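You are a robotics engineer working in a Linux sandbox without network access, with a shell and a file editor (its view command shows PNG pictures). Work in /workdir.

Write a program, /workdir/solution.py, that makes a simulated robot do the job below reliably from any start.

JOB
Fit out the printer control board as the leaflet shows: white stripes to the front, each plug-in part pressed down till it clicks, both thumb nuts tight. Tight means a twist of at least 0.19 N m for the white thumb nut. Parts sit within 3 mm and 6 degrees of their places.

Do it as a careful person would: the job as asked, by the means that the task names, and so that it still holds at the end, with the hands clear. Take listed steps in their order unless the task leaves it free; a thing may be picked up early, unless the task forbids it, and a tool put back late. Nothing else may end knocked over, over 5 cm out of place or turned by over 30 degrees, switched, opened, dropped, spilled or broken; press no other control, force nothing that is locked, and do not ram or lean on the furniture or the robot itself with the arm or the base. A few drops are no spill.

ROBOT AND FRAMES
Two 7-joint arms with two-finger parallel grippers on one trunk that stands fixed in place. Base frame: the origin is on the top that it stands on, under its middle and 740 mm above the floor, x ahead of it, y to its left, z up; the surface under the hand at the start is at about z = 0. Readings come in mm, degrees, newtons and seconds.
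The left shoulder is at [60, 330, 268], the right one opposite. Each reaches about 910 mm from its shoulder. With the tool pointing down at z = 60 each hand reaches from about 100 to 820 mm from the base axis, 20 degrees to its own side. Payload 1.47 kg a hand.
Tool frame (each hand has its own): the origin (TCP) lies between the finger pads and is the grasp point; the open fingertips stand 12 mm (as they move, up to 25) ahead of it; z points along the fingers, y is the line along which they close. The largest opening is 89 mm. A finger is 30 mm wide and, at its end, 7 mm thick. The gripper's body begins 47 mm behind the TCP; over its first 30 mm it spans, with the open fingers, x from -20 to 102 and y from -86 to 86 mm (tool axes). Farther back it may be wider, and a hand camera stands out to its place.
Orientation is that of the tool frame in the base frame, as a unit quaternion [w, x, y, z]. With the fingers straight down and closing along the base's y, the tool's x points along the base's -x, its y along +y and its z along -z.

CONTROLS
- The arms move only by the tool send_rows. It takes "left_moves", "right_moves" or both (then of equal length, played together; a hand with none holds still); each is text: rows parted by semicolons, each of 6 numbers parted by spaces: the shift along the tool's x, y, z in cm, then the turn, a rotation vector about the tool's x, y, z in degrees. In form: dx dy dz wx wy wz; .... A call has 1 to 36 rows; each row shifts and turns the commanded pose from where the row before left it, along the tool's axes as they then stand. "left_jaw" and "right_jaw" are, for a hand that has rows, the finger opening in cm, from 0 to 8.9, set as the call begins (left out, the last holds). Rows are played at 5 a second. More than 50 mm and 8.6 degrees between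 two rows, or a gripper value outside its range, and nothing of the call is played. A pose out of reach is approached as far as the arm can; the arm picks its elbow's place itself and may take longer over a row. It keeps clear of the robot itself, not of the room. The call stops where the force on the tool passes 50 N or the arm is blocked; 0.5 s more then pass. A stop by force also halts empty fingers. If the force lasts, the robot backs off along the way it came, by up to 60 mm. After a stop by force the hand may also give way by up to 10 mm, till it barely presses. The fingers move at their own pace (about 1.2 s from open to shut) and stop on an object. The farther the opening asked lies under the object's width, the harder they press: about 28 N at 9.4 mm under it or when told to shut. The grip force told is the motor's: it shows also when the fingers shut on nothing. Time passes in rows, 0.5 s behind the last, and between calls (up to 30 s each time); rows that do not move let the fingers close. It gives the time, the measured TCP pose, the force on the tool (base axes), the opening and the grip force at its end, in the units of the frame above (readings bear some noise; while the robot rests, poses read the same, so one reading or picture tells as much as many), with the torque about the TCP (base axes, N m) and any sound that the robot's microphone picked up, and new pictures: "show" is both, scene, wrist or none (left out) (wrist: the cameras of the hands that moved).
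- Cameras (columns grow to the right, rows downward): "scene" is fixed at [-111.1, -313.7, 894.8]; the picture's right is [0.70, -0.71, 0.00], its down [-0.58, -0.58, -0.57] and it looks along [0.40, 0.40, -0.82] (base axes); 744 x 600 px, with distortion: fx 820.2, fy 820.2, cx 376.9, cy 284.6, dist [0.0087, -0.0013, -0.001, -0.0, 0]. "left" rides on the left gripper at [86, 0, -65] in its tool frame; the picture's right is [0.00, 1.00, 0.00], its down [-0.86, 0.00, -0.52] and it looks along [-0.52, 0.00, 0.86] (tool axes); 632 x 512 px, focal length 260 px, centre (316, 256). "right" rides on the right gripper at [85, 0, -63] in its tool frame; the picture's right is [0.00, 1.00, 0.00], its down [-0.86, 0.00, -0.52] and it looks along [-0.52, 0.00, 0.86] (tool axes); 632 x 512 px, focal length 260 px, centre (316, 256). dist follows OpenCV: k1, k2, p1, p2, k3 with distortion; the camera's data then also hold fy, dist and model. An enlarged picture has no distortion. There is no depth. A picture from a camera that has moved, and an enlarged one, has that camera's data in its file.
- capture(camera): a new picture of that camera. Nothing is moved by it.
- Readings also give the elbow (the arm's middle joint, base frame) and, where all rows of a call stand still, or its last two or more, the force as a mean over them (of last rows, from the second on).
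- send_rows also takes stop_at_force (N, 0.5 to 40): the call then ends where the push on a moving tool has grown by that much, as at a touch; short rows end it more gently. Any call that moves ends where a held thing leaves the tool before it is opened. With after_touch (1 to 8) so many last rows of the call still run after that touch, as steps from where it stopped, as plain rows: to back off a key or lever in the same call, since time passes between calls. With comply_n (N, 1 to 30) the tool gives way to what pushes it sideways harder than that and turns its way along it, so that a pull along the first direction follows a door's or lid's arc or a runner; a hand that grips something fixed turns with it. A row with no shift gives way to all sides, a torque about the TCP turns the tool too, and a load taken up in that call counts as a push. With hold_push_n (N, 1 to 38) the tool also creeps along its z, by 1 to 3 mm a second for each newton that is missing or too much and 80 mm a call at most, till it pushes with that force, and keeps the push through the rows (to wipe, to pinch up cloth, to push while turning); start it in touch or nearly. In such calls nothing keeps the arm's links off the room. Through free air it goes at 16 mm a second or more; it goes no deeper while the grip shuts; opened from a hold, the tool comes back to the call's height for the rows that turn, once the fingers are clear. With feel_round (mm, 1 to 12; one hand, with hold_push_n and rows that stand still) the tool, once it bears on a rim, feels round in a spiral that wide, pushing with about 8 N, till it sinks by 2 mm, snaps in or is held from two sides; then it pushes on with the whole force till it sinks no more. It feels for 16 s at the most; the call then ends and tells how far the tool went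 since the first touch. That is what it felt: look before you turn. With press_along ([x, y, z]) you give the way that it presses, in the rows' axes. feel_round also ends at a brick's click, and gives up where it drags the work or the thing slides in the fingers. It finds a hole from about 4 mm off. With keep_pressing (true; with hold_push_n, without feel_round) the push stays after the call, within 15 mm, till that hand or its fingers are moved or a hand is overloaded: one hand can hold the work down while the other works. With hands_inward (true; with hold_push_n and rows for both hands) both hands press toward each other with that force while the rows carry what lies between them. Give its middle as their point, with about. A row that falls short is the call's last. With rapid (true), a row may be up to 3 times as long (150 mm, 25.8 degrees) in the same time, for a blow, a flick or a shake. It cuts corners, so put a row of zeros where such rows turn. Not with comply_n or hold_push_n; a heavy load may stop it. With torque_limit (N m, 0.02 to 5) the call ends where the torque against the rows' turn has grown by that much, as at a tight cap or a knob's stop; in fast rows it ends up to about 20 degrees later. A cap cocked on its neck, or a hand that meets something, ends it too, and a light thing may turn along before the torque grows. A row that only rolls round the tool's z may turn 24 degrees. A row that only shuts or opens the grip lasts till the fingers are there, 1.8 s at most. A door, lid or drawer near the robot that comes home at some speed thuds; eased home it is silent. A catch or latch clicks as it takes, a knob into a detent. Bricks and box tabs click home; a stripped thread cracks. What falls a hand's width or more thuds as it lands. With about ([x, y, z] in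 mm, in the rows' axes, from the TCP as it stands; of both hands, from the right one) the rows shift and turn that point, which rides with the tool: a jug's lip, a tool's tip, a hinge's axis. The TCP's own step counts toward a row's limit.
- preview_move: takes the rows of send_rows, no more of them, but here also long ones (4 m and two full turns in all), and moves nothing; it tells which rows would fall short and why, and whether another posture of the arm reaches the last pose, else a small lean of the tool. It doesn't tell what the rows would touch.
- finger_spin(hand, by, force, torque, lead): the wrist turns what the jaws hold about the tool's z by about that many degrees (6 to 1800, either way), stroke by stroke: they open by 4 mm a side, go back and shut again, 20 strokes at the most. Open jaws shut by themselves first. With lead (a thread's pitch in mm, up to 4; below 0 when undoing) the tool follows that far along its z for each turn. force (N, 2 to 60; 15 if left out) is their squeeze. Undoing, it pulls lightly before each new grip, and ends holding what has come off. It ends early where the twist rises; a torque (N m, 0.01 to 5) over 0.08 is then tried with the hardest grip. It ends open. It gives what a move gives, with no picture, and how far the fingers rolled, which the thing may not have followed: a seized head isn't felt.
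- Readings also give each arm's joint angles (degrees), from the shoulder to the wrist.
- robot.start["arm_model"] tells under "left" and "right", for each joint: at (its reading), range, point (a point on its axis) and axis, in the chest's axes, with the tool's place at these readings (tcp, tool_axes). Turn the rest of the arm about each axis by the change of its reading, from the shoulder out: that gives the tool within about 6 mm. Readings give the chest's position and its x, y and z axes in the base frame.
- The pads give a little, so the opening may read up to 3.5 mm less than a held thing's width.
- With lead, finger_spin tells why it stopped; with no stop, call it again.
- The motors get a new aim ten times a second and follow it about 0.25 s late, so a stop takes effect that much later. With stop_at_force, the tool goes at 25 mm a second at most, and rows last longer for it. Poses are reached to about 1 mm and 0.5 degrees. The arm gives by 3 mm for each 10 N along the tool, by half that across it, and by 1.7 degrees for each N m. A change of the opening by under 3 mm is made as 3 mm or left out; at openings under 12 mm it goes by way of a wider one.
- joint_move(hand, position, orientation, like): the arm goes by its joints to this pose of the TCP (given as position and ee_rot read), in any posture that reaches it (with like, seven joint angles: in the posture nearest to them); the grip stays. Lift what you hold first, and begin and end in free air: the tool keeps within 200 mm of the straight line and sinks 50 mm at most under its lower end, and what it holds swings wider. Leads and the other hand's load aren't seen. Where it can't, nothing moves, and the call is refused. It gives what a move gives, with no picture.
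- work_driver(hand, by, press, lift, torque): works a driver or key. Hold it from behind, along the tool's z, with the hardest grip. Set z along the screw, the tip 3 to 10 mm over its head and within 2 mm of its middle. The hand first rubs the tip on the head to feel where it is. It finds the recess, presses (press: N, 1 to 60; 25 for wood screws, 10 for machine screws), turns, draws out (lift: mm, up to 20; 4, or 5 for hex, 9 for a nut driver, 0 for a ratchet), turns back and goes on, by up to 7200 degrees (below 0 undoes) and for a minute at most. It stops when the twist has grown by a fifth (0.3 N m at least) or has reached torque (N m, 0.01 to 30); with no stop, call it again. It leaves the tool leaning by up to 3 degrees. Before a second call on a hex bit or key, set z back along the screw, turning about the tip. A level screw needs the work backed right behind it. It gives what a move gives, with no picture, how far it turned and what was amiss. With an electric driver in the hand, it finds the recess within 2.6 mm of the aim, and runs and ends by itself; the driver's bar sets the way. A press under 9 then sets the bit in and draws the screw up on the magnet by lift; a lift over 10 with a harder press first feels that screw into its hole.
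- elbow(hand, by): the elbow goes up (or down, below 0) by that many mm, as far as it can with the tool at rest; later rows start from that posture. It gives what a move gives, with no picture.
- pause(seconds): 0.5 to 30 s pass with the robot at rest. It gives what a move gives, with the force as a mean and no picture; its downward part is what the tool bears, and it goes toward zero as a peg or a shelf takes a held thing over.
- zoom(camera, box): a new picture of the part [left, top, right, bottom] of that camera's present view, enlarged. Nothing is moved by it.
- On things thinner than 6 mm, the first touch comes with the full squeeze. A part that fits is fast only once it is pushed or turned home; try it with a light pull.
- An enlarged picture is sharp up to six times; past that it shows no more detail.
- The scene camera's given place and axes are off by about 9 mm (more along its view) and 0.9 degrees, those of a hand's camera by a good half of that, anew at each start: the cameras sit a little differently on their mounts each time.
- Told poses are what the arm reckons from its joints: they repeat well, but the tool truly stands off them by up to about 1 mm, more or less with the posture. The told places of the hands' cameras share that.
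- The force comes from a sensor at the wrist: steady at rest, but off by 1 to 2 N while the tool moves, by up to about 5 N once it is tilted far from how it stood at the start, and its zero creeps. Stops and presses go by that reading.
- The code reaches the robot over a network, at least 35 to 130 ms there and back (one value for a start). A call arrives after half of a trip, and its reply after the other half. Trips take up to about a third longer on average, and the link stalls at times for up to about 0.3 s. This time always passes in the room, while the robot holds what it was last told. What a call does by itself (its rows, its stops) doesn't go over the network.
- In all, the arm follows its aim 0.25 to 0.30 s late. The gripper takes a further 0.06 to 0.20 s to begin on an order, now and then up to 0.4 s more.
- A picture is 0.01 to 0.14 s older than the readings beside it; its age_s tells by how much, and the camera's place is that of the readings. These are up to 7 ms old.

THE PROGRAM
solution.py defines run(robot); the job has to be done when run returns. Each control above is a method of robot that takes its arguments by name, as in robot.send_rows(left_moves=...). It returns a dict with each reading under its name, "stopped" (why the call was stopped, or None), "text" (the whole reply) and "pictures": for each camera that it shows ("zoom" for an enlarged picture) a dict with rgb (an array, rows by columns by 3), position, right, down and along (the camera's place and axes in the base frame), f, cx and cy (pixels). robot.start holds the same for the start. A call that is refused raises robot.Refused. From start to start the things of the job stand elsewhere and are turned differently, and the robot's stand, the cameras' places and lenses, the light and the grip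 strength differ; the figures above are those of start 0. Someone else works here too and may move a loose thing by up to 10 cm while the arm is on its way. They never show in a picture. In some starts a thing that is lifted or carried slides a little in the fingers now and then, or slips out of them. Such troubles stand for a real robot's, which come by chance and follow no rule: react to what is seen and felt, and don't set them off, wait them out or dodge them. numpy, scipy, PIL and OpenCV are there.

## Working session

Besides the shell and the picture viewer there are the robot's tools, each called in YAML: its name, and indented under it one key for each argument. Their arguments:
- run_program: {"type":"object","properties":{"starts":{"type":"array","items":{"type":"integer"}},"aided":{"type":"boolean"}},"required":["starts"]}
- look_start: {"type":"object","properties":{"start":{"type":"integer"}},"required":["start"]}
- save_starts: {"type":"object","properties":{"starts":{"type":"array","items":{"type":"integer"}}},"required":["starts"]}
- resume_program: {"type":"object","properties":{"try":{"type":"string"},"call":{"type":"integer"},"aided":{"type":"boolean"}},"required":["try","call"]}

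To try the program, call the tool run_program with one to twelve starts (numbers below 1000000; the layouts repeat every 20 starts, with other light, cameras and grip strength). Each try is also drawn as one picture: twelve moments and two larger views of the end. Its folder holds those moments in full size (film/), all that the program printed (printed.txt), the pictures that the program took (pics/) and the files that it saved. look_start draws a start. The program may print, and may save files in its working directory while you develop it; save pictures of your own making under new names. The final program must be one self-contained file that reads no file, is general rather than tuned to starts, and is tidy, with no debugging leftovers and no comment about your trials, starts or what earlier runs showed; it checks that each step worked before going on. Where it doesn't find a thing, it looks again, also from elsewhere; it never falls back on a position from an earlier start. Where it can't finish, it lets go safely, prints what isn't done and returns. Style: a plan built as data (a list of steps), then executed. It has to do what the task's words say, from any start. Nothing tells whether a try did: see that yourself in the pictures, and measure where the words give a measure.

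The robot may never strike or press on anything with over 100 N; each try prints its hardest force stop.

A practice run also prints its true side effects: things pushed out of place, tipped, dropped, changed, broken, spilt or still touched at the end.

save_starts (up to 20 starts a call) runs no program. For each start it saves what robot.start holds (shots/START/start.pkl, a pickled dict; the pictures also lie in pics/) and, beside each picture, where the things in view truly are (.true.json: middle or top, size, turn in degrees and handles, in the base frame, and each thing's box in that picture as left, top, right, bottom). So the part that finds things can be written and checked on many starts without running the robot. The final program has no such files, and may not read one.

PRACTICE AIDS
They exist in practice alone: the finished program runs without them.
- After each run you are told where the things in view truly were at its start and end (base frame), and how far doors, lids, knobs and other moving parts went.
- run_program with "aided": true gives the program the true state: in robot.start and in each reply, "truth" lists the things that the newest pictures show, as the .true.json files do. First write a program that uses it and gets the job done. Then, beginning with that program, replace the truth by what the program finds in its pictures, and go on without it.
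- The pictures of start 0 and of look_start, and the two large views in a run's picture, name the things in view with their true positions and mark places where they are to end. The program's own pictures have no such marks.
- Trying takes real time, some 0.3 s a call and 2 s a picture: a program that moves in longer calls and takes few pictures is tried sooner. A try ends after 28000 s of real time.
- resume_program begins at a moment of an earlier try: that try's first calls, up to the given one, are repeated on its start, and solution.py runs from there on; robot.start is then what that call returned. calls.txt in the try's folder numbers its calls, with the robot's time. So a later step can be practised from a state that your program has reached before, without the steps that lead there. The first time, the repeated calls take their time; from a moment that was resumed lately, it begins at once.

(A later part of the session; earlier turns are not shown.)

```bash
cd /workdir && cat dev/src/20_vision.py dev/src/30_catalogue.py
```

```text
# ---------------------------------------------------------------- fitting shapes to pictures

def tone(rgb):
    """Log colour with brightness played down, so that steps in it hardly depend on the light."""
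    logs = np.log(np.asarray(rgb, np.float32) + 10)
    return logs - 0.7 * logs.mean(-1, keepdims=True)


def hue(tones):
    return tones - tones.mean(-1, keepdims=True)


TONES = tone(list(PAINTS.values()))
GREYISH = np.array([name in ("pale", "white", "table", "slate") for name in PAINTS])
STRONG_HUE = np.array([name in ("green", "purple", "red", "blue", "navy", "orange") for name in PAINTS])


class View:
    """A picture from a hand's camera, balanced by gains so that the table is grey."""

    def __init__(self, picture, tool, mount, gains=1.0):
        self.rgb = picture["rgb"].astype(np.float32) * np.float32(gains)
        self.size = np.array(self.rgb.shape[1::-1])
        self.focal, self.centre = picture["f"], np.array([picture["cx"], picture["cy"]]) - 0.5
        self.tool, self.pose = tool, tool @ mount
        self.blurs = {}

    def blurred(self, sigma):
        if sigma not in self.blurs:
            self.blurs[sigma] = cv2.GaussianBlur(self.rgb, (0, 0), sigma)
        return self.blurs[sigma]

    def pixels(self, in_camera):
        return in_camera[..., :2] / np.maximum(in_camera[..., 2:], 1e-3) * self.focal + self.centre

    def rays(self, pixels):
        return np.c_[(pixels - self.centre) / self.focal, np.ones(len(pixels))]

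    def project(self, points):
        return self.pixels(carry(inverse(self.pose), points))

    def shows(self, pixels, margin=0):
        return ((pixels >= margin) & (pixels < self.size - margin)).all(-1)

    def on_level(self, pixels, z):
        """Where the rays through these pixels meet the level z."""
        rays = self.rays(np.atleast_2d(pixels)) @ self.pose[:3, :3].T
        return self.pose[:3, 3] + rays * ((z - self.pose[2, 3]) / np.minimum(rays[:, 2], -1e-3))[:, None]


Outline = namedtuple("Outline", "edges shares outward points pixels normals inner outer scale")


def cast_pixels(view, shape, placing, pixels, grow=0.0):
    back = inverse(placing)
    return shape.cast(back[:3, 3], view.rays(pixels) @ back[:3, :3].T, grow)


def outline_of(view, shape, placing, others=(), spacing=6):
    """Samples of the visible borders between paints. Placings lead from a shape's frame to the camera's."""
    eye = inverse(placing)[:3, 3]
    to_eye = eye - shape.start
    facing = (shape.face * to_eye).sum(1) > 0
    edges = np.flatnonzero(facing != ((shape.other_face * to_eye).sum(1) > 0))
    ends = [view.pixels(carry(placing, p[edges])) for p in (shape.start, shape.end)]
    counts = np.clip(np.linalg.norm(ends[1] - ends[0], axis=1) / spacing + 0.5, 0, 120).astype(int)
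    along = unit(np.repeat(ends[1] - ends[0], counts, 0))
    shares = (np.arange(counts.sum()) - np.repeat(np.cumsum(counts) - counts, counts) + 0.5) / np.repeat(counts, counts)
    edges = np.repeat(edges, counts)
    run = (shape.end - shape.start)[edges]
    sharp = shape.start[edges] + shares[:, None] * run
    outward = unit(np.cross(run, sharp - eye))
    outward *= np.sign((outward * (shape.face + shape.other_face)[edges]).sum(1))[:, None]
    in_camera = carry(placing, sharp)
    pixels = view.pixels(in_camera)
    normals = along[:, ::-1] * (1, -1)
    normals *= np.sign((normals * (view.pixels(carry(placing, sharp + outward)) - pixels)).sum(1))[:, None]
    keep = np.flatnonzero(view.shows(pixels, 5) & (in_camera[:, 2] > 20))
    if len(keep):
        sides = np.concatenate([pixels[keep] + normals[keep] * by for by in (-1.5, 1.5)])
        depth, solid = cast_pixels(view, shape, placing, sides)
        paint = np.where(np.isfinite(depth), shape.paints[solid], PAINT["table"])
        depth, hidden = np.split(depth, 2), np.zeros(len(keep), bool)
        inner, outer = np.split(paint, 2)
        for other, other_placing in others:
            far, met = cast_pixels(view, other, other_placing, pixels[keep], 0.5)
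            hidden |= far < in_camera[keep, 2] - 1.5
            outer = np.where(far < depth[1], other.paints[met], outer)
            depth[1] = np.minimum(depth[1], far)
        visible = (inner == shape.paints[shape.owner[edges[keep]]]) & (inner != outer) & ~hidden
        visible &= np.isfinite(depth[0]) & (np.minimum(*depth) > in_camera[keep, 2] - 2.5)
        keep, inner, outer = keep[visible], inner[visible], outer[visible]
    else:
        inner = outer = keep
    points = shape.edge_points(edges[keep], shares[keep], outward[keep])
    return Outline(edges[keep], shares[keep], outward[keep], points, view.pixels(carry(placing, points)),
                   normals[keep], inner, outer, in_camera[keep, 2] / view.focal)


def seek_edges(view, outline, reach):
    """For each sample, the pixel within reach (mm) where its paints meet, and how clear that is (0 to 1)."""
    reach = max(reach / np.median(outline.scale), 2.5)
    stride = max(1.0, reach / 14)
    steps = np.arange(-int(reach / stride) - 4, int(reach / stride) + 5) * stride
    line = outline.pixels[:, None] + steps[:, None] * outline.normals[:, None]
    sideways = outline.normals[:, None, ::-1] * (1.2, -1.2) * stride
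    image = view.blurred(round(stride) * 0.5)
    profile = sum(cv2.remap(image, (line + k * sideways).astype(np.float32), None, cv2.INTER_LINEAR,
                            borderMode=cv2.BORDER_REPLICATE) for k in (-1, 0, 1)) / 3
    tones = tone((profile[:, 1:] + profile[:, :-1]) / 2)
    inside, outside = tones[:, 2:-5], tones[:, 5:-2]
    expected = TONES[outline.inner] - TONES[outline.outer]
    size = np.linalg.norm(expected, axis=1)[:, None] + 1e-6
    score = ((inside - outside) * expected[:, None]).sum(2) / size / np.clip(size, 0.3, 0.8)
    pale = (outline.inner == PAINT["pale"]) | (outline.outer == PAINT["pale"])
    either_way = pale & GREYISH[outline.inner] & GREYISH[outline.outer]
    score = np.where(either_way[:, None], np.linalg.norm(inside - outside, axis=2) / 0.3, score)
    own = hue(TONES[outline.inner])
    own = own / np.maximum((own * own).sum(1, keepdims=True), 1e-6)
    within, beyond = ((hue(side) * own[:, None]).sum(2) for side in (inside, outside))
    beyond -= np.maximum((hue(TONES[outline.outer]) * own).sum(1), 0)[:, None]
    fitting = np.clip(within * 4 - 0.4, 0, 1) * np.clip(1.6 - beyond * 3, 0.1, 1)
    score = np.minimum(score, 1) * np.where(STRONG_HUE[outline.inner, None], fitting, 1)
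    peak = np.zeros(score.shape, bool)
    peak[:, 1:-1] = (score[:, 1:-1] >= score[:, :-2]) & (score[:, 1:-1] > score[:, 2:])
    score = np.sqrt(np.clip(score, 0, 1)) * peak
    best = np.argmax(score * (1 - 0.35 * (steps[4:-4] / reach) ** 2), axis=1)
    rows = np.arange(len(best))
    clear = score[rows, best]
    window = profile[rows[:, None], best[:, None] + np.arange(1, 8)]
    span = window[:, 0] - window[:, -1]
    share = ((window - window[:, -1:]) * span[:, None]).sum(2) / np.maximum((span * span).sum(1), 1)[:, None]
    offset = steps[best + 4] + stride * (np.clip(share[:, 1:-1], 0, 1).sum(1) - 2.5)
    return outline.pixels + offset[:, None] * outline.normals, np.where(clear > 0.35, clear, 0)


Sight = namedtuple("Sight", "view shape placing others", defaults=((),))
Fit = namedtuple("Fit", "values support samples spread")


def fit_edges(sights, sigmas, reaches, values=None):
    """Finds the values for which each sight's placing(values) lays its shape on the edges in its picture.

    The values are held to zero by their sigmas. Support is the share of the outline that was found in place.
    """
    sigmas = np.asarray(sigmas, float)
    values = np.zeros(len(sigmas)) if values is None else np.array(values, float)
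    support, samples, normal = 0.0, 0, np.diag(sigmas ** -2)
    for reach in reaches:
        matches = []
        for sight in sights:
            outline = outline_of(sight.view, sight.shape, sight.placing(values), sight.others, 9 if reach > 0.7 else 6)
            if len(outline.points) > 5:
                matches.append((sight, outline, *seek_edges(sight.view, outline, reach)))
        if not matches:
            return Fit(values, 0.0, 0, sigmas)

        def errors(trial):
            return np.concatenate([((s.view.pixels(carry(s.placing(trial), o.points)) - found) * o.normals).sum(1)
                                   * o.scale for s, o, found, _ in matches])

        clear = np.concatenate([m[3] for m in matches])
        grain = np.concatenate([m[1].scale for m in matches])
        trust = np.concatenate([np.full(len(m[3]), min(1, 60 / len(m[3]))) for m in matches])
        error = errors(values)
        slopes = np.array([errors(values + step) - error for step in np.eye(len(values)) * 0.01]).T / 0.01
        step = np.zeros(len(values))
        for cutoff in (1.2, 1.0, 0.8, 0.6, 0.5, 0.5):
            limit = np.maximum(cutoff * reach, 1.2 * grain)
            weight = np.clip(1 - ((error + slopes @ step) / limit) ** 2, 0, 1) ** 2
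            weight *= clear * trust / (0.06 + 0.3 * grain + 0.1 * reach) ** 2
            normal = slopes.T @ (slopes * weight[:, None]) + np.diag(sigmas ** -2)
            step = -np.linalg.solve(normal, slopes.T @ (weight * error) + values / sigmas ** 2)
        values = values + step
        near = np.abs(error + slopes @ step) < 0.12 + grain
        support, samples = np.mean(near & (clear > 0)), len(clear)
    return Fit(values, support, samples, np.sqrt(np.diag(np.linalg.inv(normal))))



# ---------------------------------------------------------------- the kit and the fingers

PCB_TOP, SOCKET_TOP, POST_TOP, STUD_TOP = 12.4, 20.7, 45.7, 62.7
DRIVER_SOCKETS = {name: (28 * (i - 2), 20) for i, name in enumerate(("X", "Y", "Z", "E0", "E1"))}
FUSE_SOCKETS = {"10 A": (-63, -27), "15 A": (-34, -27)}
TERMINAL_SOCKETS = {"POWER": (-3, -27), "BED": (24, -27)}
RADIO_SOCKET = (60, -27)
STUDS = {"left stud": (-90, 20), "right stud": (90, 20)}
FRONT_FACE = frame(np.c_[X, Z, -Y])


def pin_socket(x, y, width, depth, rows_apart, slot, stripe, stripe_y):
    slots = [box(x + side * rows_apart / 2, y, 1.7, slot, SOCKET_TOP, SOCKET_TOP + 0.02, "shade") for side in (-1, 1)]
    return [box(x, y, width, depth, PCB_TOP, SOCKET_TOP, "black", 0.3), *slots,
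            box(x, y + stripe_y, stripe, 2.67, PCB_TOP, PCB_TOP + 0.02, "white")]


def board_shape():
    solids = [box(0, 0, 203.4, 111.5, 0, 10.4, "slate", 1), box(0, 0, 160, 100, 10.4, PCB_TOP, "pcb")]
    for x, y in DRIVER_SOCKETS.values():
        solids += pin_socket(x, y, 17.9, 23.4, 12.7, 19.2, 14.2, -14.3)
    solids += pin_socket(*RADIO_SOCKET, 25.55, 28.4, 20.32, 24.3, 24.2, -18.3)
    for x, y in FUSE_SOCKETS.values():
        solids += [box(x, y, 21.5, 8, PCB_TOP, SOCKET_TOP, "black", 0.3),
                   box(x, y, 15.25, 1.72, SOCKET_TOP, SOCKET_TOP + 0.02, "shade")]
    for (x, y), width in zip(TERMINAL_SOCKETS.values(), (25.5, 15.4)):
        solids.append(box(x, y, width, 12.45, PCB_TOP, SOCKET_TOP + 0.1, "green", 0.3))
    for x, y in STUDS.values():
        solids += [disc(x, y, 15.9, 10.4, POST_TOP, "slate", 0.5), disc(x, y, 6, POST_TOP, STUD_TOP, "pale", 0.5, sides=12),
                   box(np.sign(x) * 111, 0, 20, 22, 0, 5, "slate", traced=False)]
    solids += [box(x, -6.5, 6.93, 6.93, PCB_TOP, PCB_TOP + 1.7, "black") for x in (-66.5, -41.5, -16.5, 8.5)]
    solids += [disc(x, 44, 5.6, PCB_TOP, PCB_TOP + 6, "pale", traced=False, sides=8) for x in (-42, -14, 14, 42)]
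    return Shape(solids)


def headers(rows_apart, pins):
    solids = []
    for x in (-rows_apart / 2, rows_apart / 2):
        solids.append(box(x, 0, 2.56, 2.54 * pins, 6, 8.5, "black", 0.26))
        solids += [box(x, 2.54 * (i - (pins - 1) / 2), 0.87, 0.87, 0, 6, "gold") for i in range(pins)]
    return solids


def driver_shape(paint):
    return Shape(headers(12.7, 8) + [box(0, 0, 15.3, 20.2, 8.5, 10.1, paint, 0.2),
                                     box(0, 2.23, 10.3, 13.3, 10.1, 22.4, paint),
                                     box(0, -8.17, 14.5, 3.3, 10.1, 10.13, "white")])


def radio_shape():
    return Shape(headers(20.32, 10) + [box(0, 0, 22.8, 25.3, 8.5, 10.1, "navy", 0.2),
                                       box(0, 2.5, 15.9, 17.9, 10.1, 14.2, "navy", traced=False),
                                       box(0, 2.5, 15.7, 17.7, 14.2, 14.3, "pale"),
                                       box(0, -10.7, 22.2, 3.4, 10.1, 10.13, "white")])


def fuse_shape(paint):
    return Shape([box(0, 0, 19, 5.2, 6.4, 18.95, paint, 0.65)] + [box(x, 0, 5, 0.9, 0, 6.4, "pale") for x in (-4.7, 4.7)])


def terminal_shape(width):
    poles = round(width / 5.5)
    screws = [disc(5.08 * (i - (poles - 1) / 2), 0, 3.6, 23, 23.3, "pale", traced=False, sides=8) for i in range(poles)]
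    return Shape([box(0, 0, width, 12.45, 8, 23, "green", 0.6),
                  wedge(0, 0, width - 1.4, width - 6.2, 7.8, 0, 8, "green", 0.6), *screws])


def bridge_shape():
    fans = [prism(rounded(39.8, 39.8, 2.7) + (x, 0), 4.8, 14.8, "black", 0.3) for x in (-24, 24)]
    holes = [disc(x, 0, 7.35, 4.8, 4.82, "table", sides=12) for x in (-90, 90)]
    return Shape([prism(rounded(202, 44, 9.7), 0, 4.8, "orange", 0.3)] + fans + holes)


def nut_shape():
    lobe = [(11.6, -3.2), (13.8, -0.57), (13.8, 0.57), (11.6, 3.2)]
    solids = [disc(0, 0, 17.8, 0, 4.8, "pale", sides=12), disc(0, 0, 10.45, 14.55, 14.8, "gold", sides=16),
              disc(0, 0, 6.7, 14.8, 14.82, "black", traced=False, sides=12),
              disc(0, 0, 6.7, -0.02, 0, "black", traced=False, sides=12)]
    for z0, z1, paint in ((4.8, 14.5, "pale"), (14.5, 14.55, "white")):
        solids.append(disc(0, 0, 24, z0, z1, paint, traced=False, sides=12))
        solids += [moved(turn(Z, angle), prism(lobe, z0, z1, paint)) for angle in range(15, 360, 30)]
    return Shape(solids)


def holder_shape():
    return Shape([box(0, 0, 148, 40, 0, 10.45, "pale"), box(0, 0, 148, 40, 10.45, 10.5, "white")])


@dataclass(eq=False)
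class Kind:
    """A kind of thing. Heights are on its own z.

    colours: those by which it is spotted. period: the turn after which it looks the same.
    head: the heights for the fingertips of the hand that fits it, best first.
    waist: the height up to which the hand that picks it up may cover it, so that its head stays free.
    """
    name: str
    shape: Shape
    colours: str
    period: int = 360
    head: tuple = ()
    waist: float = 0.0
    depth: float = 0.0


BOARD = Kind("board", board_shape(), "red")
GREEN_DRIVER = Kind("green driver", driver_shape("green"), "green", 360, (13,), 10.5, 6)
PURPLE_DRIVER = Kind("purple driver", driver_shape("purple"), "purple", 360, (13,), 10.5, 6)
RED_FUSE = Kind("red fuse", fuse_shape("red"), "red", 180, (13,), 10.5, 6.4)
BLUE_FUSE = Kind("blue fuse", fuse_shape("blue"), "blue", 180, (13,), 10.5, 6.4)
WIDE_BLOCK = Kind("wide terminal block", terminal_shape(22), "green", 360, (15.5,), 13, 8)
NARROW_BLOCK = Kind("narrow terminal block", terminal_shape(11.9), "green", 360, (15.5,), 13, 8)
RADIO = Kind("radio module", radio_shape(), "blue white", 360, (7.2, 11), 8.5, 6)
BRIDGE = Kind("fan bridge", bridge_shape(), "orange", 180, (6.5, 9, 11.5), 4, STUD_TOP - POST_TOP)
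NUT = Kind("thumb nut", nut_shape(), "white", 30, (6.5, 9), 4)
HOLDER = Kind("plug holder", holder_shape(), "white", 180)
KINDS = (GREEN_DRIVER, PURPLE_DRIVER, RED_FUSE, BLUE_FUSE, WIDE_BLOCK, NARROW_BLOCK, RADIO, BRIDGE, NUT, HOLDER)

FINGER_HALF_WIDTH, WIDEST = 15.5, 88.0


def tip_reach(opening):
    """How far the fingertips stand ahead of the TCP."""
    return np.sqrt(55 ** 2 - (min(opening, WIDEST) / 2 - 9) ** 2) - 29.6


def both_fingers(opening):
    """Each finger's frame in the tool's: its origin at the tip, on the pad, and y outward."""
    return [turn(Z, side) @ shift(0, opening / 2, tip_reach(opening)) for side in (0, 180)]


@functools.lru_cache(64)
def fingers_shape(opening):
    layers = (prism(rounded(30, 40, 3) + (0, 21.3), 0, 2, "black"), prism(rounded(32, 42, 5) + (0, 20.8), 2, 6.9, "black", 0.3),
              box(0, 37.5, 16, 50, 6.9, 13.85, "black", 0.3), box(0, 60, 30, 56, 1, 28, "black", traced=False))
    return Shape(moved(finger @ inverse(FRONT_FACE), layer) for finger in both_fingers(opening) for layer in layers)


def finger_balls(opening):
    """Small balls (x, y, z, radius) that trace the skin of both fingers."""
    skin = [*itertools.product(np.linspace(-14.5, 14.5, 7), (1, 6), (-1, -5, -10, -17, -26)),
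            *itertools.product((-7, 0, 7), (10, 13), (-13, -19, -27))]
    points = np.concatenate([carry(finger, skin) for finger in both_fingers(opening)])
    return np.c_[points, np.ones(len(points))]


def hand_balls(opening):
    """Balls that cover the hand behind its fingers."""
    half, tip = opening / 2, tip_reach(opening)
    sides = [(0, half + 10, tip - 42, 17), (0, half + 29, tip - 62, 16), (0, half / 2 + 35, -68, 20),
             (0, 28, -65, 28), (0, 22, -100, 36)]
    middle = [(0, 0, -65, 28), (0, 0, -135, 48), (0, 0, -175, 45), (-46, 0, -97, 26), (92, 0, -75, 26),
              (66, 0, -103, 20), (0, 0, -215, 50), (0, 0, -260, 55)]
    return np.r_[sides, np.multiply(sides, (1, -1, 1, 1)), middle]
```

```bash
cd /workdir && cat dev/src/40_room.py dev/src/45_recognise.py
```

```text
# ---------------------------------------------------------------- what is on the table

@dataclass(eq=False)
class Thing:
    kind: Kind
    pose: np.ndarray
    quality: float = 1.0
    weight: float = 0.0
    fixed: bool = False
    shots: tuple = ()

    @property
    def middle(self):
        return carry(self.pose, self.kind.shape.middle)

    def distance(self, points):
        return self.kind.shape.distance(carry(inverse(self.pose), points))


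def grown(mask, by):
    return cv2.dilate(mask.astype(np.uint8), cv2.getStructuringElement(cv2.MORPH_ELLIPSE, (2 * by + 1,) * 2)) > 0


def silhouette(view, solids, pose):
    mask = np.zeros(view.rgb.shape[:2], np.uint8)
    for solid in solids:
        in_camera = carry(inverse(view.pose) @ pose, solid.corners)
        if in_camera[:, 2].min() > 10:
            cv2.fillConvexPoly(mask, cv2.convexHull(view.pixels(in_camera).round().astype(np.int32)), 1)
    return mask > 0


def ball_silhouettes(view, balls):
    mask = np.zeros(view.rgb.shape[:2], np.uint8)
    around = unit(np.array([p for p in itertools.product((-1, 0, 1), repeat=3) if any(p)]))
    for ball in balls:
        in_camera = carry(inverse(view.pose), ball[:3] + around * ball[3] * 1.08)
        in_camera = in_camera[in_camera[:, 2] > 10]
        if len(in_camera) > 2:
            cv2.fillConvexPoly(mask, cv2.convexHull(view.pixels(in_camera).round().astype(np.int32)), 1)
    return mask > 0


def smooth_regions(view, hidden):
    """The wide regions of a picture that hold no edge, widest first."""
    logs = np.log(view.blurred(1.2) + 10)
    slope = np.hypot(*(cv2.Sobel(logs, cv2.CV_32F, *order) / 8 for order in ((1, 0), (0, 1)))).max(2)
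    regions, count = ndimage.label(~grown(slope > 0.022, 1) & ~hidden)
    areas = np.bincount(regions.ravel(), minlength=count + 1)[1:]
    return [regions == index + 1 for index in np.argsort(-areas) if areas[index] > 300]


class Room:
    """The things that are known, and a grid of cells for all else.

    A cell is blocked if the table was never seen through it and it rests on blocked cells.
    """

    CELL, CORNER, COUNTS = 6.0, np.array((-90, -660, 3)), (135, 220, 48)

    def __init__(self):
        self.things = []
        self.unseen = np.ones(self.COUNTS, bool)
        self.blocked = self.skin = None

    def centres(self, cells):
        return np.argwhere(cells).astype(np.float32) * self.CELL + self.CORNER.astype(np.float32)

    def open_up(self, is_free):
        self.unseen[self.unseen] = ~is_free(self.centres(self.unseen))
        self.skin = None

    def carve(self, view, clear_pixels):
        def is_free(points):
            pixels = view.project(points).round().astype(int)
            shown = view.shows(pixels)
            shown[shown] = clear_pixels[pixels[shown, 1], pixels[shown, 0]]
            return shown
        self.open_up(is_free)

    def cells_of(self, points):
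        return tuple(np.clip(((points - self.CORNER) / self.CELL).round().astype(int), 0, np.subtract(self.COUNTS, 1)).T)

    def silhouettes(self, view, without=()):
        masks = [silhouette(view, thing.kind.shape.solids, thing.pose) for thing in self.things if thing not in without]
        return np.any(masks + [np.zeros(view.rgb.shape[:2], bool)], axis=0)

    def bare_table(self, view, hidden):
        """The pixels that show the table: smooth regions over ground known to be free and, from afar, the widest."""
        mask, covered = np.zeros(hidden.shape, bool), self.silhouettes(view)
        for region in smooth_regions(view, hidden):
            ground = view.on_level(np.argwhere(region)[::25, ::-1], 0)
            on_grid = (np.abs((ground - self.CORNER)[:, :2] / self.CELL / self.COUNTS[:2] - 0.5) < 0.5).all(1)
            widest = not mask.any() and view.pose[2, 3] > 350 and region.mean() > 0.1 and on_grid.mean() > 0.6
            if covered[region].mean() < 0.6 and (widest or (on_grid & ~self.unseen[self.cells_of(ground)]).mean() > 0.6):
                mask |= region
        return mask

    def distance_to_unknown(self, points):
        if self.skin is None:
            self.blocked = self.unseen.copy()
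            for layer in range(1, self.COUNTS[2]):
                self.blocked[..., layer] &= grown(self.blocked[..., layer - 1], 1)
            self.skin = cKDTree(self.centres(self.blocked & ~ndimage.binary_erosion(self.blocked)))
        distance = np.minimum(self.skin.query(points, distance_upper_bound=110)[0], 110)
        inside = self.blocked[self.cells_of(points)] & (points[:, 2] < self.COUNTS[2] * self.CELL)
        return np.where(inside, -distance, distance - self.CELL / 3)

    def distance_to_things(self, points, without=()):
        distance = np.full(len(points), 110.0)
        for thing in self.things:
            near = np.linalg.norm(points - thing.middle, axis=1) < thing.kind.shape.radius + 80
            if thing not in without and near.any():
                distance[near] = np.minimum(distance[near], thing.distance(points[near]))
        return distance

    def clearance(self, balls, without=(), floor=0.0):
        """How far each ball (x, y, z, radius) is from everything on the table, and from the level of the floor."""
        points = balls[..., :3].reshape(-1, 3)
        distance = np.minimum.reduce([points[:, 2] - floor, self.distance_to_unknown(points),
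                                      self.distance_to_things(points, without)])
        return distance.reshape(balls.shape[:-1]) - balls[..., 3]


# ---------------------------------------------------------------- recognising things

LOG_PAINTS = np.log(np.array(list(PAINTS.values()), np.float32) + 10)
LIGHT_RANGE = np.array([0.75 if name == "pale" else 0.42 for name in PAINTS], np.float32)
Spot = namedtuple("Spot", "paint point length")
Shot = namedtuple("Shot", "view others")


def paint_costs(rgb):
    """How badly each paint explains each colour, allowing for shade and glare."""
    logs = np.log(rgb + 10)

    def costs(paint_logs, weakest, light_range):
        own, seen = hue(paint_logs), hue(logs)
        size, along = (own * own).sum(1), seen @ own.T
        strength = np.clip(along / np.maximum(size, 1e-6), weakest, 1.4)
        off_hue = (seen * seen).sum(-1, keepdims=True) - 2 * strength * along + strength ** 2 * size
        off_light = np.maximum(np.abs(logs.mean(-1, keepdims=True) - paint_logs.mean(1) + 0.12) - light_range, 0)
        return off_hue / (0.1 + 0.2 * np.sqrt(size)) ** 2 + (off_light / 0.2) ** 2

    in_glare = np.where(STRONG_HUE, costs(np.log(np.exp(LOG_PAINTS) + 70), 0.6, 0.4) + 0.2, 4)
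    return np.minimum(np.minimum(costs(LOG_PAINTS, 0.5, LIGHT_RANGE), in_glare), 4)


def table_light(view, table):
    """For each pixel, how bright the table is round it, as a multiple of its usual grey."""
    light = view.rgb.mean(2) / PAINTS["table"][0]
    sums = [cv2.blur(np.float32(layer), (51, 51)) + 0.002 for layer in (light * table, table)]
    return sums[0] / sums[1]


def paint_masks(view, light):
    """The pixels in each of the paints by which things are spotted."""
    logs = np.log(view.blurred(0.6) / light[..., None] + 10)
    names = ("green", "purple", "red", "blue", "orange")
    likeness = hue(logs) @ unit(hue(LOG_PAINTS[[PAINT[name] for name in names]])).T
    strong = likeness.max(2) > np.maximum(0.17, 0.85 * np.linalg.norm(hue(logs), axis=2))
    masks = {name: strong & (likeness.argmax(2) == index) for index, name in enumerate(names)}
    masks["red"] &= ~grown(ndimage.binary_erosion(masks["orange"]), 4)
    masks["white"] = ~strong & (view.blurred(0.6).mean(2) > 1.25 * light * PAINTS["table"][0])
    return masks


def spots_in(view, masks, ground):
    """The patches of these masks that border on the ground, with their places and lengths."""
    spots = []
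    for name, mask in masks.items():
        patches, _ = ndimage.label(grown(mask, 1))
        for index, window in enumerate(ndimage.find_objects(patches), 1):
            pixels = np.argwhere((patches[window] == index) & mask[window])[:, ::-1] + (window[1].start, window[0].start)
            if len(pixels) < 5:
                continue
            around = tuple(slice(max(span.start - 12, 0), span.stop + 12) for span in window)
            centre, sides, _ = cv2.minAreaRect(np.float32(view.on_level(pixels, 10)[:, :2]))
            if ground[around].mean() > 0.1:
                spots.append(Spot(name, np.r_[centre, 10], max(sides)))
    return spots


def kinds_like(spot):
    def least_length(kind):
        return 0.35 * kind.shape.radius if kind.shape.radius > 30 else 4
    return [kind for kind in KINDS if spot.paint in kind.colours and least_length(kind) < spot.length < 3.6 * kind.shape.radius]


@functools.cache
def rest_poses(kind):
    """The ways in which the kind can lie on a level, with its middle over the origin."""
    shape, downs = kind.shape, [-Z]
    facets = ConvexHull(shape.corners).equations if kind.head else []
    bases = []
    for facet in facets:
        corners = shape.corners[shape.corners @ facet[:3] + facet[3] > -0.1]
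        base = cv2.convexHull(np.float32(carry(aligning(facet[:3], Z), corners - shape.middle)[:, :2]))
        if cv2.pointPolygonTest(base, (0, 0), True) > -1 and np.ptp(shape.corners @ facet[:3]) < 50:
            bases.append((cv2.contourArea(base), facet[:3]))
    for area, down in sorted(bases, key=lambda base: -base[0]):
        twins = [carry(turn(Z, angle), down) for angle in range(0, 360, kind.period)]
        if area > 25 and all(angle_between(twin, known) > 20 for twin in twins for known in downs):
            downs.append(down)
    poses = [aligning(down, -Z) @ shift(-shape.middle) for down in downs]
    return [shift(0, 0, -carry(pose, shape.corners)[:, 2].min()) @ pose for pose in poses]


def pixel_grid(view, point, half_width, step):
    """A square of pixels round a point, step mm apart."""
    scale = view.focal / carry(inverse(view.pose), point)[2]
    steps = np.arange(-int(half_width / step), int(half_width / step) + 1) * step * scale
    return (np.stack(np.meshgrid(steps, steps), -1) + view.project(point)).astype(np.float32), step * scale


def paint_gains(view, grid, stride, point, others):
    """How much better than the known background each paint explains each pixel; nothing where others hide the point."""
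    rgb = cv2.remap(view.blurred(max(round(stride * 0.8), 1) / 2), grid, None, cv2.INTER_LINEAR, borderMode=cv2.BORDER_REPLICATE)
    costs, pixels = paint_costs(rgb).reshape(-1, len(PAINTS)), grid.reshape(-1, 2)
    background, shown = np.minimum(costs[:, PAINT["table"]], 2.5), view.shows(pixels)
    for shape, placing in others:
        depth, solid = cast_pixels(view, shape, placing, pixels)
        known = costs[np.arange(len(costs)), shape.paints[solid]]
        background = np.where(np.isfinite(depth), np.minimum(background, known), background)
        shown &= depth > carry(inverse(view.pose), point)[2] - 4
    return ((background[:, None] - costs) * shown[:, None]).reshape(*grid.shape[:2], -1).astype(np.float32)


def painted(view, thing, grid):
    depth, solid = cast_pixels(view, thing.kind.shape, inverse(view.pose) @ thing.pose, grid.reshape(-1, 2))
    return np.where(np.isfinite(depth), thing.kind.shape.paints[solid], -1).reshape(grid.shape[:2])


def guesses(view, others, kind, point, level):
    """The likeliest poses of the kind near a point, by sliding its rest poses over the picture."""
    step, slack = kind.shape.radius / 11, 8
    grid, stride = pixel_grid(view, point, step * (12.5 + slack), step)
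    gains, found = paint_gains(view, grid, stride, point, others), []
    for rest in rest_poses(kind):
        height, upright = level + carry(rest, kind.shape.middle)[2], abs(rest[2, 2]) > 0.99
        yaws = range(0, kind.period if upright else 360, 15 if kind.shape.radius < 30 else 6)
        tried = []
        for yaw in yaws:
            def lying_at(pixel):
                return Thing(kind, shift(*view.on_level(pixel, height)[0, :2], level) @ turn(Z, yaw) @ rest)
            paints = painted(view, lying_at(view.project(point)), grid[slack:-slack, slack:-slack])
            scores = sum(cv2.matchTemplate(gains[..., paint], np.float32(paints == paint), cv2.TM_CCORR)
                         for paint in np.unique(kind.shape.paints))
            row, column = np.unravel_index(scores.argmax(), scores.shape)
            tried.append((scores.max() * step ** 2, lying_at(grid[row + 12, column + 12])))
        found += [guess for before, guess, after in zip(tried[-1:] + tried, tried, tried[1:] + tried[:1])
                  if guess[0] >= max(before[0], after[0])]
    return found


def colour_match(view, others, thing):
    """The weight of colour that the thing explains in a picture, and its share of what lies there."""
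    shape = thing.kind.shape
    step = shape.radius / 22
    grid, stride = pixel_grid(view, thing.middle, shape.radius * 1.1, step)
    gains, paints = paint_gains(view, grid, stride, thing.middle, others), painted(view, thing, grid)
    weight = max((np.take_along_axis(gains, paints[..., None], 2)[..., 0] * (paints >= 0)).sum(), 0)
    at_best = np.maximum(gains[..., np.unique(shape.paints)].max(2), 0)[grown(paints >= 0, 2)].sum()
    return weight * step ** 2, weight / max(at_best, 1)


def refine(shots, thing, sigmas, reaches):
    """The thing moved onto its edges in these shots. The first counts as exact; the others may be a little off."""
    middle = thing.middle

    def pose_for(values):
        return about(middle, twist(values[:6])) @ thing.pose

    def sight(index, view, others):
        back = inverse(view.pose)
        return Sight(view, thing.kind.shape, others=others, placing=lambda values: back @ shift(
            values[3 * index + 3:][:3] * (index > 0)) @ pose_for(values))

    sights = [sight(index, *shot) for index, shot in enumerate(shots)]
    fit = fit_edges(sights, np.r_[sigmas, [0.4] * 3 * (len(shots) - 1)], reaches)
    found = Thing(thing.kind, pose_for(fit.values), shots=tuple(shots))
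    found.weight, share = np.mean([colour_match(*shot, found) for shot in shots], axis=0)
    found.quality = fit.support * min(fit.samples / 15, 1) * np.sqrt(share)
    return found


def settled(thing):
    """The thing slid along the line of sight till it lies on the table, if it is about there or under it."""
    kind, sight = thing.kind, thing.middle - thing.shots[0].view.pose[:3, 3]
    lowest = carry(thing.pose, kind.shape.corners)[:, 2].min()
    if lowest < 3:
        thing.quality /= max(1, -lowest / 3)
        ups = [carry(turn(Z, angle), rest[2, :3]) @ thing.pose[:3, :3].T
               for rest in rest_poses(kind) for angle in range(0, 360, kind.period)]
        up = max(ups, key=lambda up: up[2])
        if np.radians(angle_between(up, Z)) * kind.shape.radius < 1.8:
            thing.pose = about(thing.middle, aligning(up, Z)) @ thing.pose
        thing.pose = shift(-sight / sight[2] * carry(thing.pose, kind.shape.corners)[:, 2].min()) @ thing.pose
    return thing


def recognise(shots, kinds, point, levels=(0,)):
    """The thing of one of these kinds that explains the shots best near a point, or None."""
    ranked = [sorted(guesses(*shots[0], kind, point, level), key=lambda guess: -guess[0])[:4]
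              for kind in kinds for level in levels]
    best, found = max((group[0][0] for group in ranked), default=0), []
    for group in ranked:
        for score, guess in group:
            if score > max(0.6 * group[0][0], 0.35 * best, 1):
                size = guess.kind.shape.radius
                sigmas, reaches = (5, 5, 2.5, 150 / size, 150 / size, 12), (size / 14 + 1.5, 2, 1.2, 0.7, 0.5)
                found.append(settled(refine(shots, guess, sigmas, reaches)))
    return max(found, key=lambda thing: thing.weight * (0.3 + thing.quality), default=None)
```

```bash
cd /workdir && cat dev/src/50_arms.py
```

```text
# ---------------------------------------------------------------- arms

MAST = np.array([(0, 0, 20, 48), (0, 0, 65, 42), (42, 0, 112, 33), (0, 0, 112, 33), (-40, 0, 112, 33), (-75, 0, 112, 42)]
                + [(10 - z / 10, 0, z, 25) for z in range(150, 1000, 30)], float)


def placed_balls(poses, balls):
    centres = np.einsum("nij,mj->nmi", poses[:, :3, :3], balls[:, :3]) + poses[:, None, :3, 3]
    return np.concatenate([centres, np.broadcast_to(balls[:, 3:], (len(poses), len(balls), 1))], axis=2)


def gap_between(balls, others):
    """For each set of balls, its least distance from the others."""
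    distance = np.linalg.norm(balls[..., :, None, :3] - others[..., None, :, :3], axis=-1)
    return (distance - balls[..., :, None, 3] - others[..., None, :, 3]).min((-1, -2))


class Arm:
    """One arm: its geometry, its newest readings and what it holds."""

    def __init__(self, name, start):
        self.name = name
        model, chest = start["arm_model"][name], square_frame(start["chest axes"], start["chest position"])
        self.zero, self.limits = np.array(model["at"]), np.array(model["range"])
        self.points, self.axes = carry(chest, model["point"]), unit(model["axis"]) @ chest[:3, :3].T
        self.tool = chest @ square_frame(model["tool_axes"], model["tcp"])
        self.column = np.array([(*self.points[0, :2], z, 62) for z in np.linspace(10, self.points[0, 2], 6)])
        self.read(start)
        self.aim = self.pose
        picture = start["pictures"][name]
        camera = square_frame([picture[axis] for axis in ("right", "down", "along")], picture["position"])
        self.mount, self.gains = inverse(self.pose) @ camera, np.ones(3)
        self.wide = View(picture, self.pose, self.mount)
        self.load = None

    def read(self, reply):
        w, *xyz = reply[self.name + "_ee_rot"]
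        self.pose = frame(Rotation.from_quat([*xyz, w]).as_matrix(), reply[self.name + "_position"])
        self.joints = np.array(reply[self.name + "_joint angles"])
        self.force = np.array(reply[self.name + "_wrist_force"])
        self.opening = max(reply[self.name + "_width"], 0.0)

    def frames(self, postures):
        """For each posture, the tool's pose, and a point on each joint's axis with its direction."""
        angles, moves = np.radians(postures - self.zero), np.tile(np.eye(4), (len(postures), 1, 1))
        points, axes = [], []
        for point, axis, angle in zip(self.points, self.axes, angles.T[..., None, None]):
            points.append(moves[:, :3, :3] @ point + moves[:, :3, 3])
            axes.append(moves[:, :3, :3] @ axis)
            spin = np.zeros((4, 4))
            spin[:3, :3], spin[:3, 3] = np.cross(np.eye(3), axis), np.cross(point, axis)
            moves = moves @ (np.eye(4) + np.sin(angle) * spin + (1 - np.cos(angle)) * (spin @ spin))
        return moves @ self.tool, np.stack(points, 1), np.stack(axes, 1)

    def solve(self, targets, postures, rounds, easing_rounds=0):
        """Postures that reach the targets, and how freely the tool can move there (0: not reached)."""
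        for count in range(rounds):
            tools, points, axes = self.frames(postures)
            turns = Rotation.from_matrix(targets[:, :3, :3] @ tools[:, :3, :3].transpose(0, 2, 1)).as_rotvec()
            error = np.c_[(targets - tools)[:, :3, 3] / 300, turns][..., None]
            effect = np.concatenate([np.cross(axes, tools[:, None, :3, 3] - points) / 300, axes], 2)
            square = effect.transpose(0, 2, 1) @ effect
            ease = -np.radians(postures)[..., None] * np.c_[[0, 0, 0.12, 0, 0.04, 0, 0.04]] * (count < easing_rounds)
            step = ease + effect @ np.linalg.solve(square + 1e-3 * np.eye(6), error - effect.transpose(0, 2, 1) @ ease)
            step = step[..., 0] / np.maximum(1, 2 * np.abs(step).max(1))
            postures = np.clip(postures + np.degrees(step), self.limits[:, 0] + 5, self.limits[:, 1] - 5)
        freedom = np.sqrt(np.abs(np.linalg.eigvalsh(square)[:, 0]))
        return postures, freedom * (np.linalg.norm(error[..., 0], axis=1) < 3e-3)

    def balls(self, postures, opening=None):
        """For each posture, balls that cover the upper arm, the forearm, the hand, and the fingers with their load."""
        opening = self.opening if opening is None else opening
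        tools, points, axes = self.frames(postures)
        shoulder, elbow, wrist = points[:, 1], points[:, 3], points[:, 4]
        back = axes[:, 4] * np.sign((axes[:, 4] * (elbow - wrist)).sum(1))[:, None]
        upper = [shoulder + (elbow - shoulder) * share - axes[:, 1] * aside
                 for share, aside in ((0, 0), (0, 85), (0.3, 70), (0.55, 10), (1, 0))]
        fore = [wrist - axes[:, 5] * 45] + [wrist + back * length for length in (0, 70, 140, 210, 280)]
        links = [np.pad(np.stack(centres, 1), ((0, 0), (0, 0), (0, 1)), constant_values=62) for centres in (upper, fore)]
        ends = [(0, side * (opening / 2 + 4), tip_reach(opening) - 14, 20) for side in (-1, 1)]
        if self.load:
            shape = self.load.kind.shape
            count = int(shape.radius // 20) + 1
            along = shape.middle + np.outer(np.arange(1 - count, count) * 17, X)
            ends += [(*centre, min(shape.radius, 26)) for centre in carry(self.load.pose, along)]
        return *links, placed_balls(tools, hand_balls(opening)), placed_balls(tools, np.array(ends))

    def body(self, posture=None):
        posture = self.joints if posture is None else posture
        return np.concatenate([self.column] + [balls[0] for balls in self.balls(posture[None])])


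Approach = namedtuple("Approach", "cost arm posture poses choice")


class Rig:
    """Plans and makes the moves of both arms, and takes their pictures."""

    def __init__(self, robot):
        self.robot, self.room = robot, Room()
        self.arms = [Arm(name, robot.start) for name in HANDS]
        self.random = np.random.default_rng(0)
        self.clicks = 0

    def other(self, arm):
        return self.arms[arm is self.arms[0]]

    def call(self, control, **arguments):
        reply = getattr(self.robot, control)(**arguments)
        for arm in self.arms:
            arm.read(reply)
        self.clicks += len(re.findall(r"heard:.*(?:snap|click)", reply["text"]))
        return reply

    # Planning

    def clearance(self, arm, postures, opening=None, other_body=None, close_work=False):
        """For each posture, the arm's distance from all else. Close work leaves the hand's end to finer checks."""
        upper, fore, hand, ends = arm.balls(postures, opening)
        other_body = self.other(arm).body() if other_body is None else other_body
        tool = hand if close_work else np.concatenate([hand, ends], 1)
        moving = np.concatenate([fore, tool], 1)
        hand_gap = self.room.clearance(tool).min(1) + (12 if close_work else 0)
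        return np.minimum.reduce([
            hand_gap, self.room.clearance(fore).min(1), gap_between(moving, np.r_[MAST, other_body]),
            gap_between(upper[:, 3:], np.r_[MAST, other_body]), gap_between(tool, arm.column),
            gap_between(tool, upper), gap_between(hand[:, :-2], fore[:, 3:]) + 15])

    def approaches(self, arm, strokes, penalties=0.0, opening=None, other_body=None, seeds=14):
        """For each stroke (a list of poses) that the arm can follow, its best posture at the first; best first."""
        strokes = np.array(strokes)
        targets = np.repeat(strokes, seeds, axis=0)
        first = self.random.uniform((-160, -60, -70, 60, -150, -40, -170), (160, 40, 70, 170, 150, 110, 170), (len(targets), 7))
        first[::seeds] = arm.joints
        first[1::2, :6] = arm.joints[:6] / 2 + arm.zero[:6] / 2
        first, freedom = arm.solve(targets[:, 0], first, 36, 24)
        rows = np.flatnonzero(freedom > 0.04)
        if not len(rows):
            return []
        first = postures = first[rows]
        choices, worst = rows // seeds, np.zeros(len(rows))
        for index in range(strokes.shape[1]):
            postures, freedom = arm.solve(targets[rows, index], postures, 5)
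            gap = self.clearance(arm, postures, opening, other_body, close_work=index > 0)
            slack = np.minimum(postures - arm.limits[:, 0], arm.limits[:, 1] - postures).min(1)
            elbow = arm.frames(postures)[1][:, 3, 2]
            strain = (np.maximum(25 - slack, 0) / 8 + np.maximum(0.2 - freedom, 0) * 20 + np.maximum(480 - elbow, 0) / 60
                      + np.maximum(35 - gap, 0) / 10)
            worst = np.maximum(worst, np.where((freedom > 0.04) & (gap > 10) & (slack > 8), strain, np.inf))
        way = np.linalg.norm((first - arm.joints) / (120, 120, 120, 120, 90, 90, 220), axis=1) * (2 if arm.load else 1)
        costs = worst + way + np.broadcast_to(penalties, len(strokes))[choices]
        best = {}
        for row in np.argsort(costs):
            if np.isfinite(costs[row]):
                best.setdefault(choices[row], Approach(costs[row], arm, first[row], strokes[choices[row]], choices[row]))
        return list(best.values())

    def route(self, arm, goal, straight):
        """Postures to pass on the way to the goal: the shortest free way through a web of random ones."""
        ends = np.array([arm.joints, goal])
        margin = min(20, self.clearance(arm, ends).min() - 2)

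        def passable(a, b):
            return self.clearance(arm, np.linspace(a, b, int(np.abs(a - b).max() / 2.5) + 2)).min() > margin

        if straight and passable(*ends):
            return [goal]
        lifts = np.array([shift(0, 0, height) @ pose for height in (60, 140, 240) for pose in arm.frames(ends)[0]])
        raised = arm.solve(lifts, np.tile(ends, (3, 1)), 15)[0]
        for spread in (15, 35, 60):
            shares = self.random.random((150, 1))
            nodes = np.r_[raised, shares * raised[4] + (1 - shares) * raised[5] + self.random.normal(0, spread, (150, 7))]
            nodes = np.clip(nodes, arm.limits[:, 0] + 10, arm.limits[:, 1] - 10)
            nodes = np.r_[ends, nodes[self.clearance(arm, nodes) > margin][:70]]
            lengths, checked = np.linalg.norm(nodes[:, None] - nodes, axis=2) + 20, set()
            lengths[0, 1] = np.inf
            for _ in range(250):
                before, path = dijkstra(lengths, indices=0, return_predecessors=True)[1], [1]
                while path[0] > 0:
                    path.insert(0, before[path[0]])
                if path[0] < 0:
                    break
                unchecked = [leg for leg in zip(path, path[1:]) if leg not in checked]
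                if not unchecked:
                    return list(nodes[path[1:]])
                a, b = unchecked[0]
                checked.add((a, b))
                if not passable(nodes[a], nodes[b]):
                    lengths[a, b] = lengths[b, a] = np.inf
        raise Trouble(f"the {arm.name} arm finds no free way")

    # Moving

    def swing(self, arm, posture, pose):
        """One move by the joints. False if the robot refuses it."""
        *xyz, w = Rotation.from_matrix(pose[:3, :3]).as_quat().tolist()
        try:
            reply = self.call("joint_move", hand=arm.name, position=pose[:3, 3].tolist(), orientation=[w, *xyz],
                              like=posture.tolist())
        except self.robot.Refused as refusal:
            log("REFUSED", refusal, arm.joints, posture, arm.pose[:3, 3], pose[:3, 3])
            return False
        arm.aim = pose
        if reply["stopped"] or apart(arm.pose, pose)[0] > 8:
            arm.aim = arm.pose
            raise Trouble(f"the {arm.name} arm was held up: {reply['stopped']}")
        if np.abs(arm.joints - posture).max() > 10: log("POSTURE", arm.joints, posture)
        return True

    def travel(self, approach):
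        arm = approach.arm
        for straight in (True, False, False):
            path = [arm.joints]
            for posture in self.route(arm, approach.posture, straight):
                path += list(np.linspace(path[-1], posture, int(np.abs(posture - path[-1]).max() // 70) + 2)[1:])
            poses = [*arm.frames(np.array(path))[0][1:-1], approach.poses[0]]
            if all(self.swing(arm, posture, pose) for posture, pose in zip(path[1:], poses)):
                return
        raise Trouble(f"the {arm.name} arm's moves were refused")

    def go_to_any(self, arm, poses, penalties=0.0):
        """Takes the tool to the handiest of these poses; False if it can reach none."""
        for approach in self.approaches(arm, [[pose] for pose in poses], penalties)[:2]:
            try:
                self.travel(approach)
                return True
            except Trouble:
                continue
        return False

    def step_aside(self, arm, body=np.empty((0, 4))):
        """Parks the arm high up on its own side, away from a place that the other's body is about to take."""
        if len(body) and gap_between(arm.body()[len(arm.column) + 3:], body) > 110:
            return
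        side = np.sign(arm.points[0, 1])
        places = [(330, 450), (180, 540), (420, 330), (250, 130)]
        strokes = [[shift(x, side * y, 400) @ turn(Z, yaw) @ DOWN] for x, y in places for yaw in range(0, 360, 60)]
        ranked = self.approaches(arm, strokes, np.repeat(np.arange(len(places)), 6) / 2)
        if len(body):
            ranked.sort(key=lambda a: a.cost - min(gap_between(arm.body(a.posture)[len(arm.column) + 3:], body), 110) / 20)
        if ranked and apart(arm.pose, ranked[0].poses[0])[0] > 20:
            self.travel(ranked[0])

    def play(self, arm, poses, opening=None, **options):
        """Plays one row for each pose."""
        rows = [difference(a, b) / (10, 10, 10, 1, 1, 1) for a, b in zip([arm.aim, *poses], poses)]
        options[arm.name + "_moves"] = "; ".join(" ".join(f"{value:.4f}" for value in row) for row in rows)
        if opening is not None:
            options[arm.name + "_jaw"] = round(float(np.clip(opening, 0, WIDEST)) / 10, 2)
        reply = self.call("send_rows", **options)
        astray = apart(poses[-1], arm.pose)[0] > 1.8 + 0.5 * np.linalg.norm(arm.force)
        arm.aim = arm.pose if reply["stopped"] or astray or "hold_push_n" in options else poses[-1]
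        if reply["stopped"] and not {"stop_at_force", "feel_round"} & options.keys():
            raise Trouble(f"the {arm.name} arm was held up: {reply['stopped']}")
        return reply

    def glide(self, arm, *waypoints, pace=25, **options):
        """Moves the tool straight through the waypoints, by at most pace mm in each row."""
        poses = [arm.aim]
        for waypoint in waypoints:
            length, angle = apart(poses[-1], waypoint)
            poses += between(poses[-1], waypoint, int(max(length / pace, angle / 6)) + 1)
        for first in range(1, len(poses), 36):
            reply = self.play(arm, poses[first:first + 36], **options)
            if reply["stopped"]:
                break
        return reply

    def set_jaws(self, arm, opening):
        self.play(arm, [arm.aim], opening)
        return arm.opening

    # Looking

    def look(self, arm):
        return View(self.robot.capture(camera=arm.name)["pictures"][arm.name], arm.pose, arm.mount, arm.gains)

    def zoom(self, arm, points, light=1.0):
        """An enlarged picture of these points, or None if the camera does not have their middle in view."""
        in_camera = carry(inverse(arm.pose @ arm.mount), points)
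        pixels, size = arm.wide.pixels(in_camera), arm.wide.size
        if in_camera[:, 2].min() < 20 or not arm.wide.shows(pixels.mean(0), 8):
            return None
        span = size * np.clip((np.ptp(pixels, axis=0) / size).max(), 1 / 6, 1)
        corner = np.clip((pixels.min(0) + pixels.max(0) - span) / 2, 0, size - span)
        picture = self.robot.zoom(camera=arm.name, box=np.r_[corner, corner + span].round().astype(int).tolist())
        return View(picture["pictures"]["zoom"], arm.pose, arm.mount, arm.gains / light)


def viewpoints(arm, target, distance, slant=10, bearings=range(0, 360, 45)):
    """Tool poses from which the camera looks at the target, at a slant from above toward each bearing."""
    poses = []
    for bearing in bearings:
        along = carry(turn(Z, bearing) @ turn(Y, -slant), -Z)
        right = carry(turn(Z, bearing), Y)
        camera = frame(np.c_[right, np.cross(along, right), along], target - along * distance)
        poses.append(camera @ inverse(arm.mount))
    return poses
```

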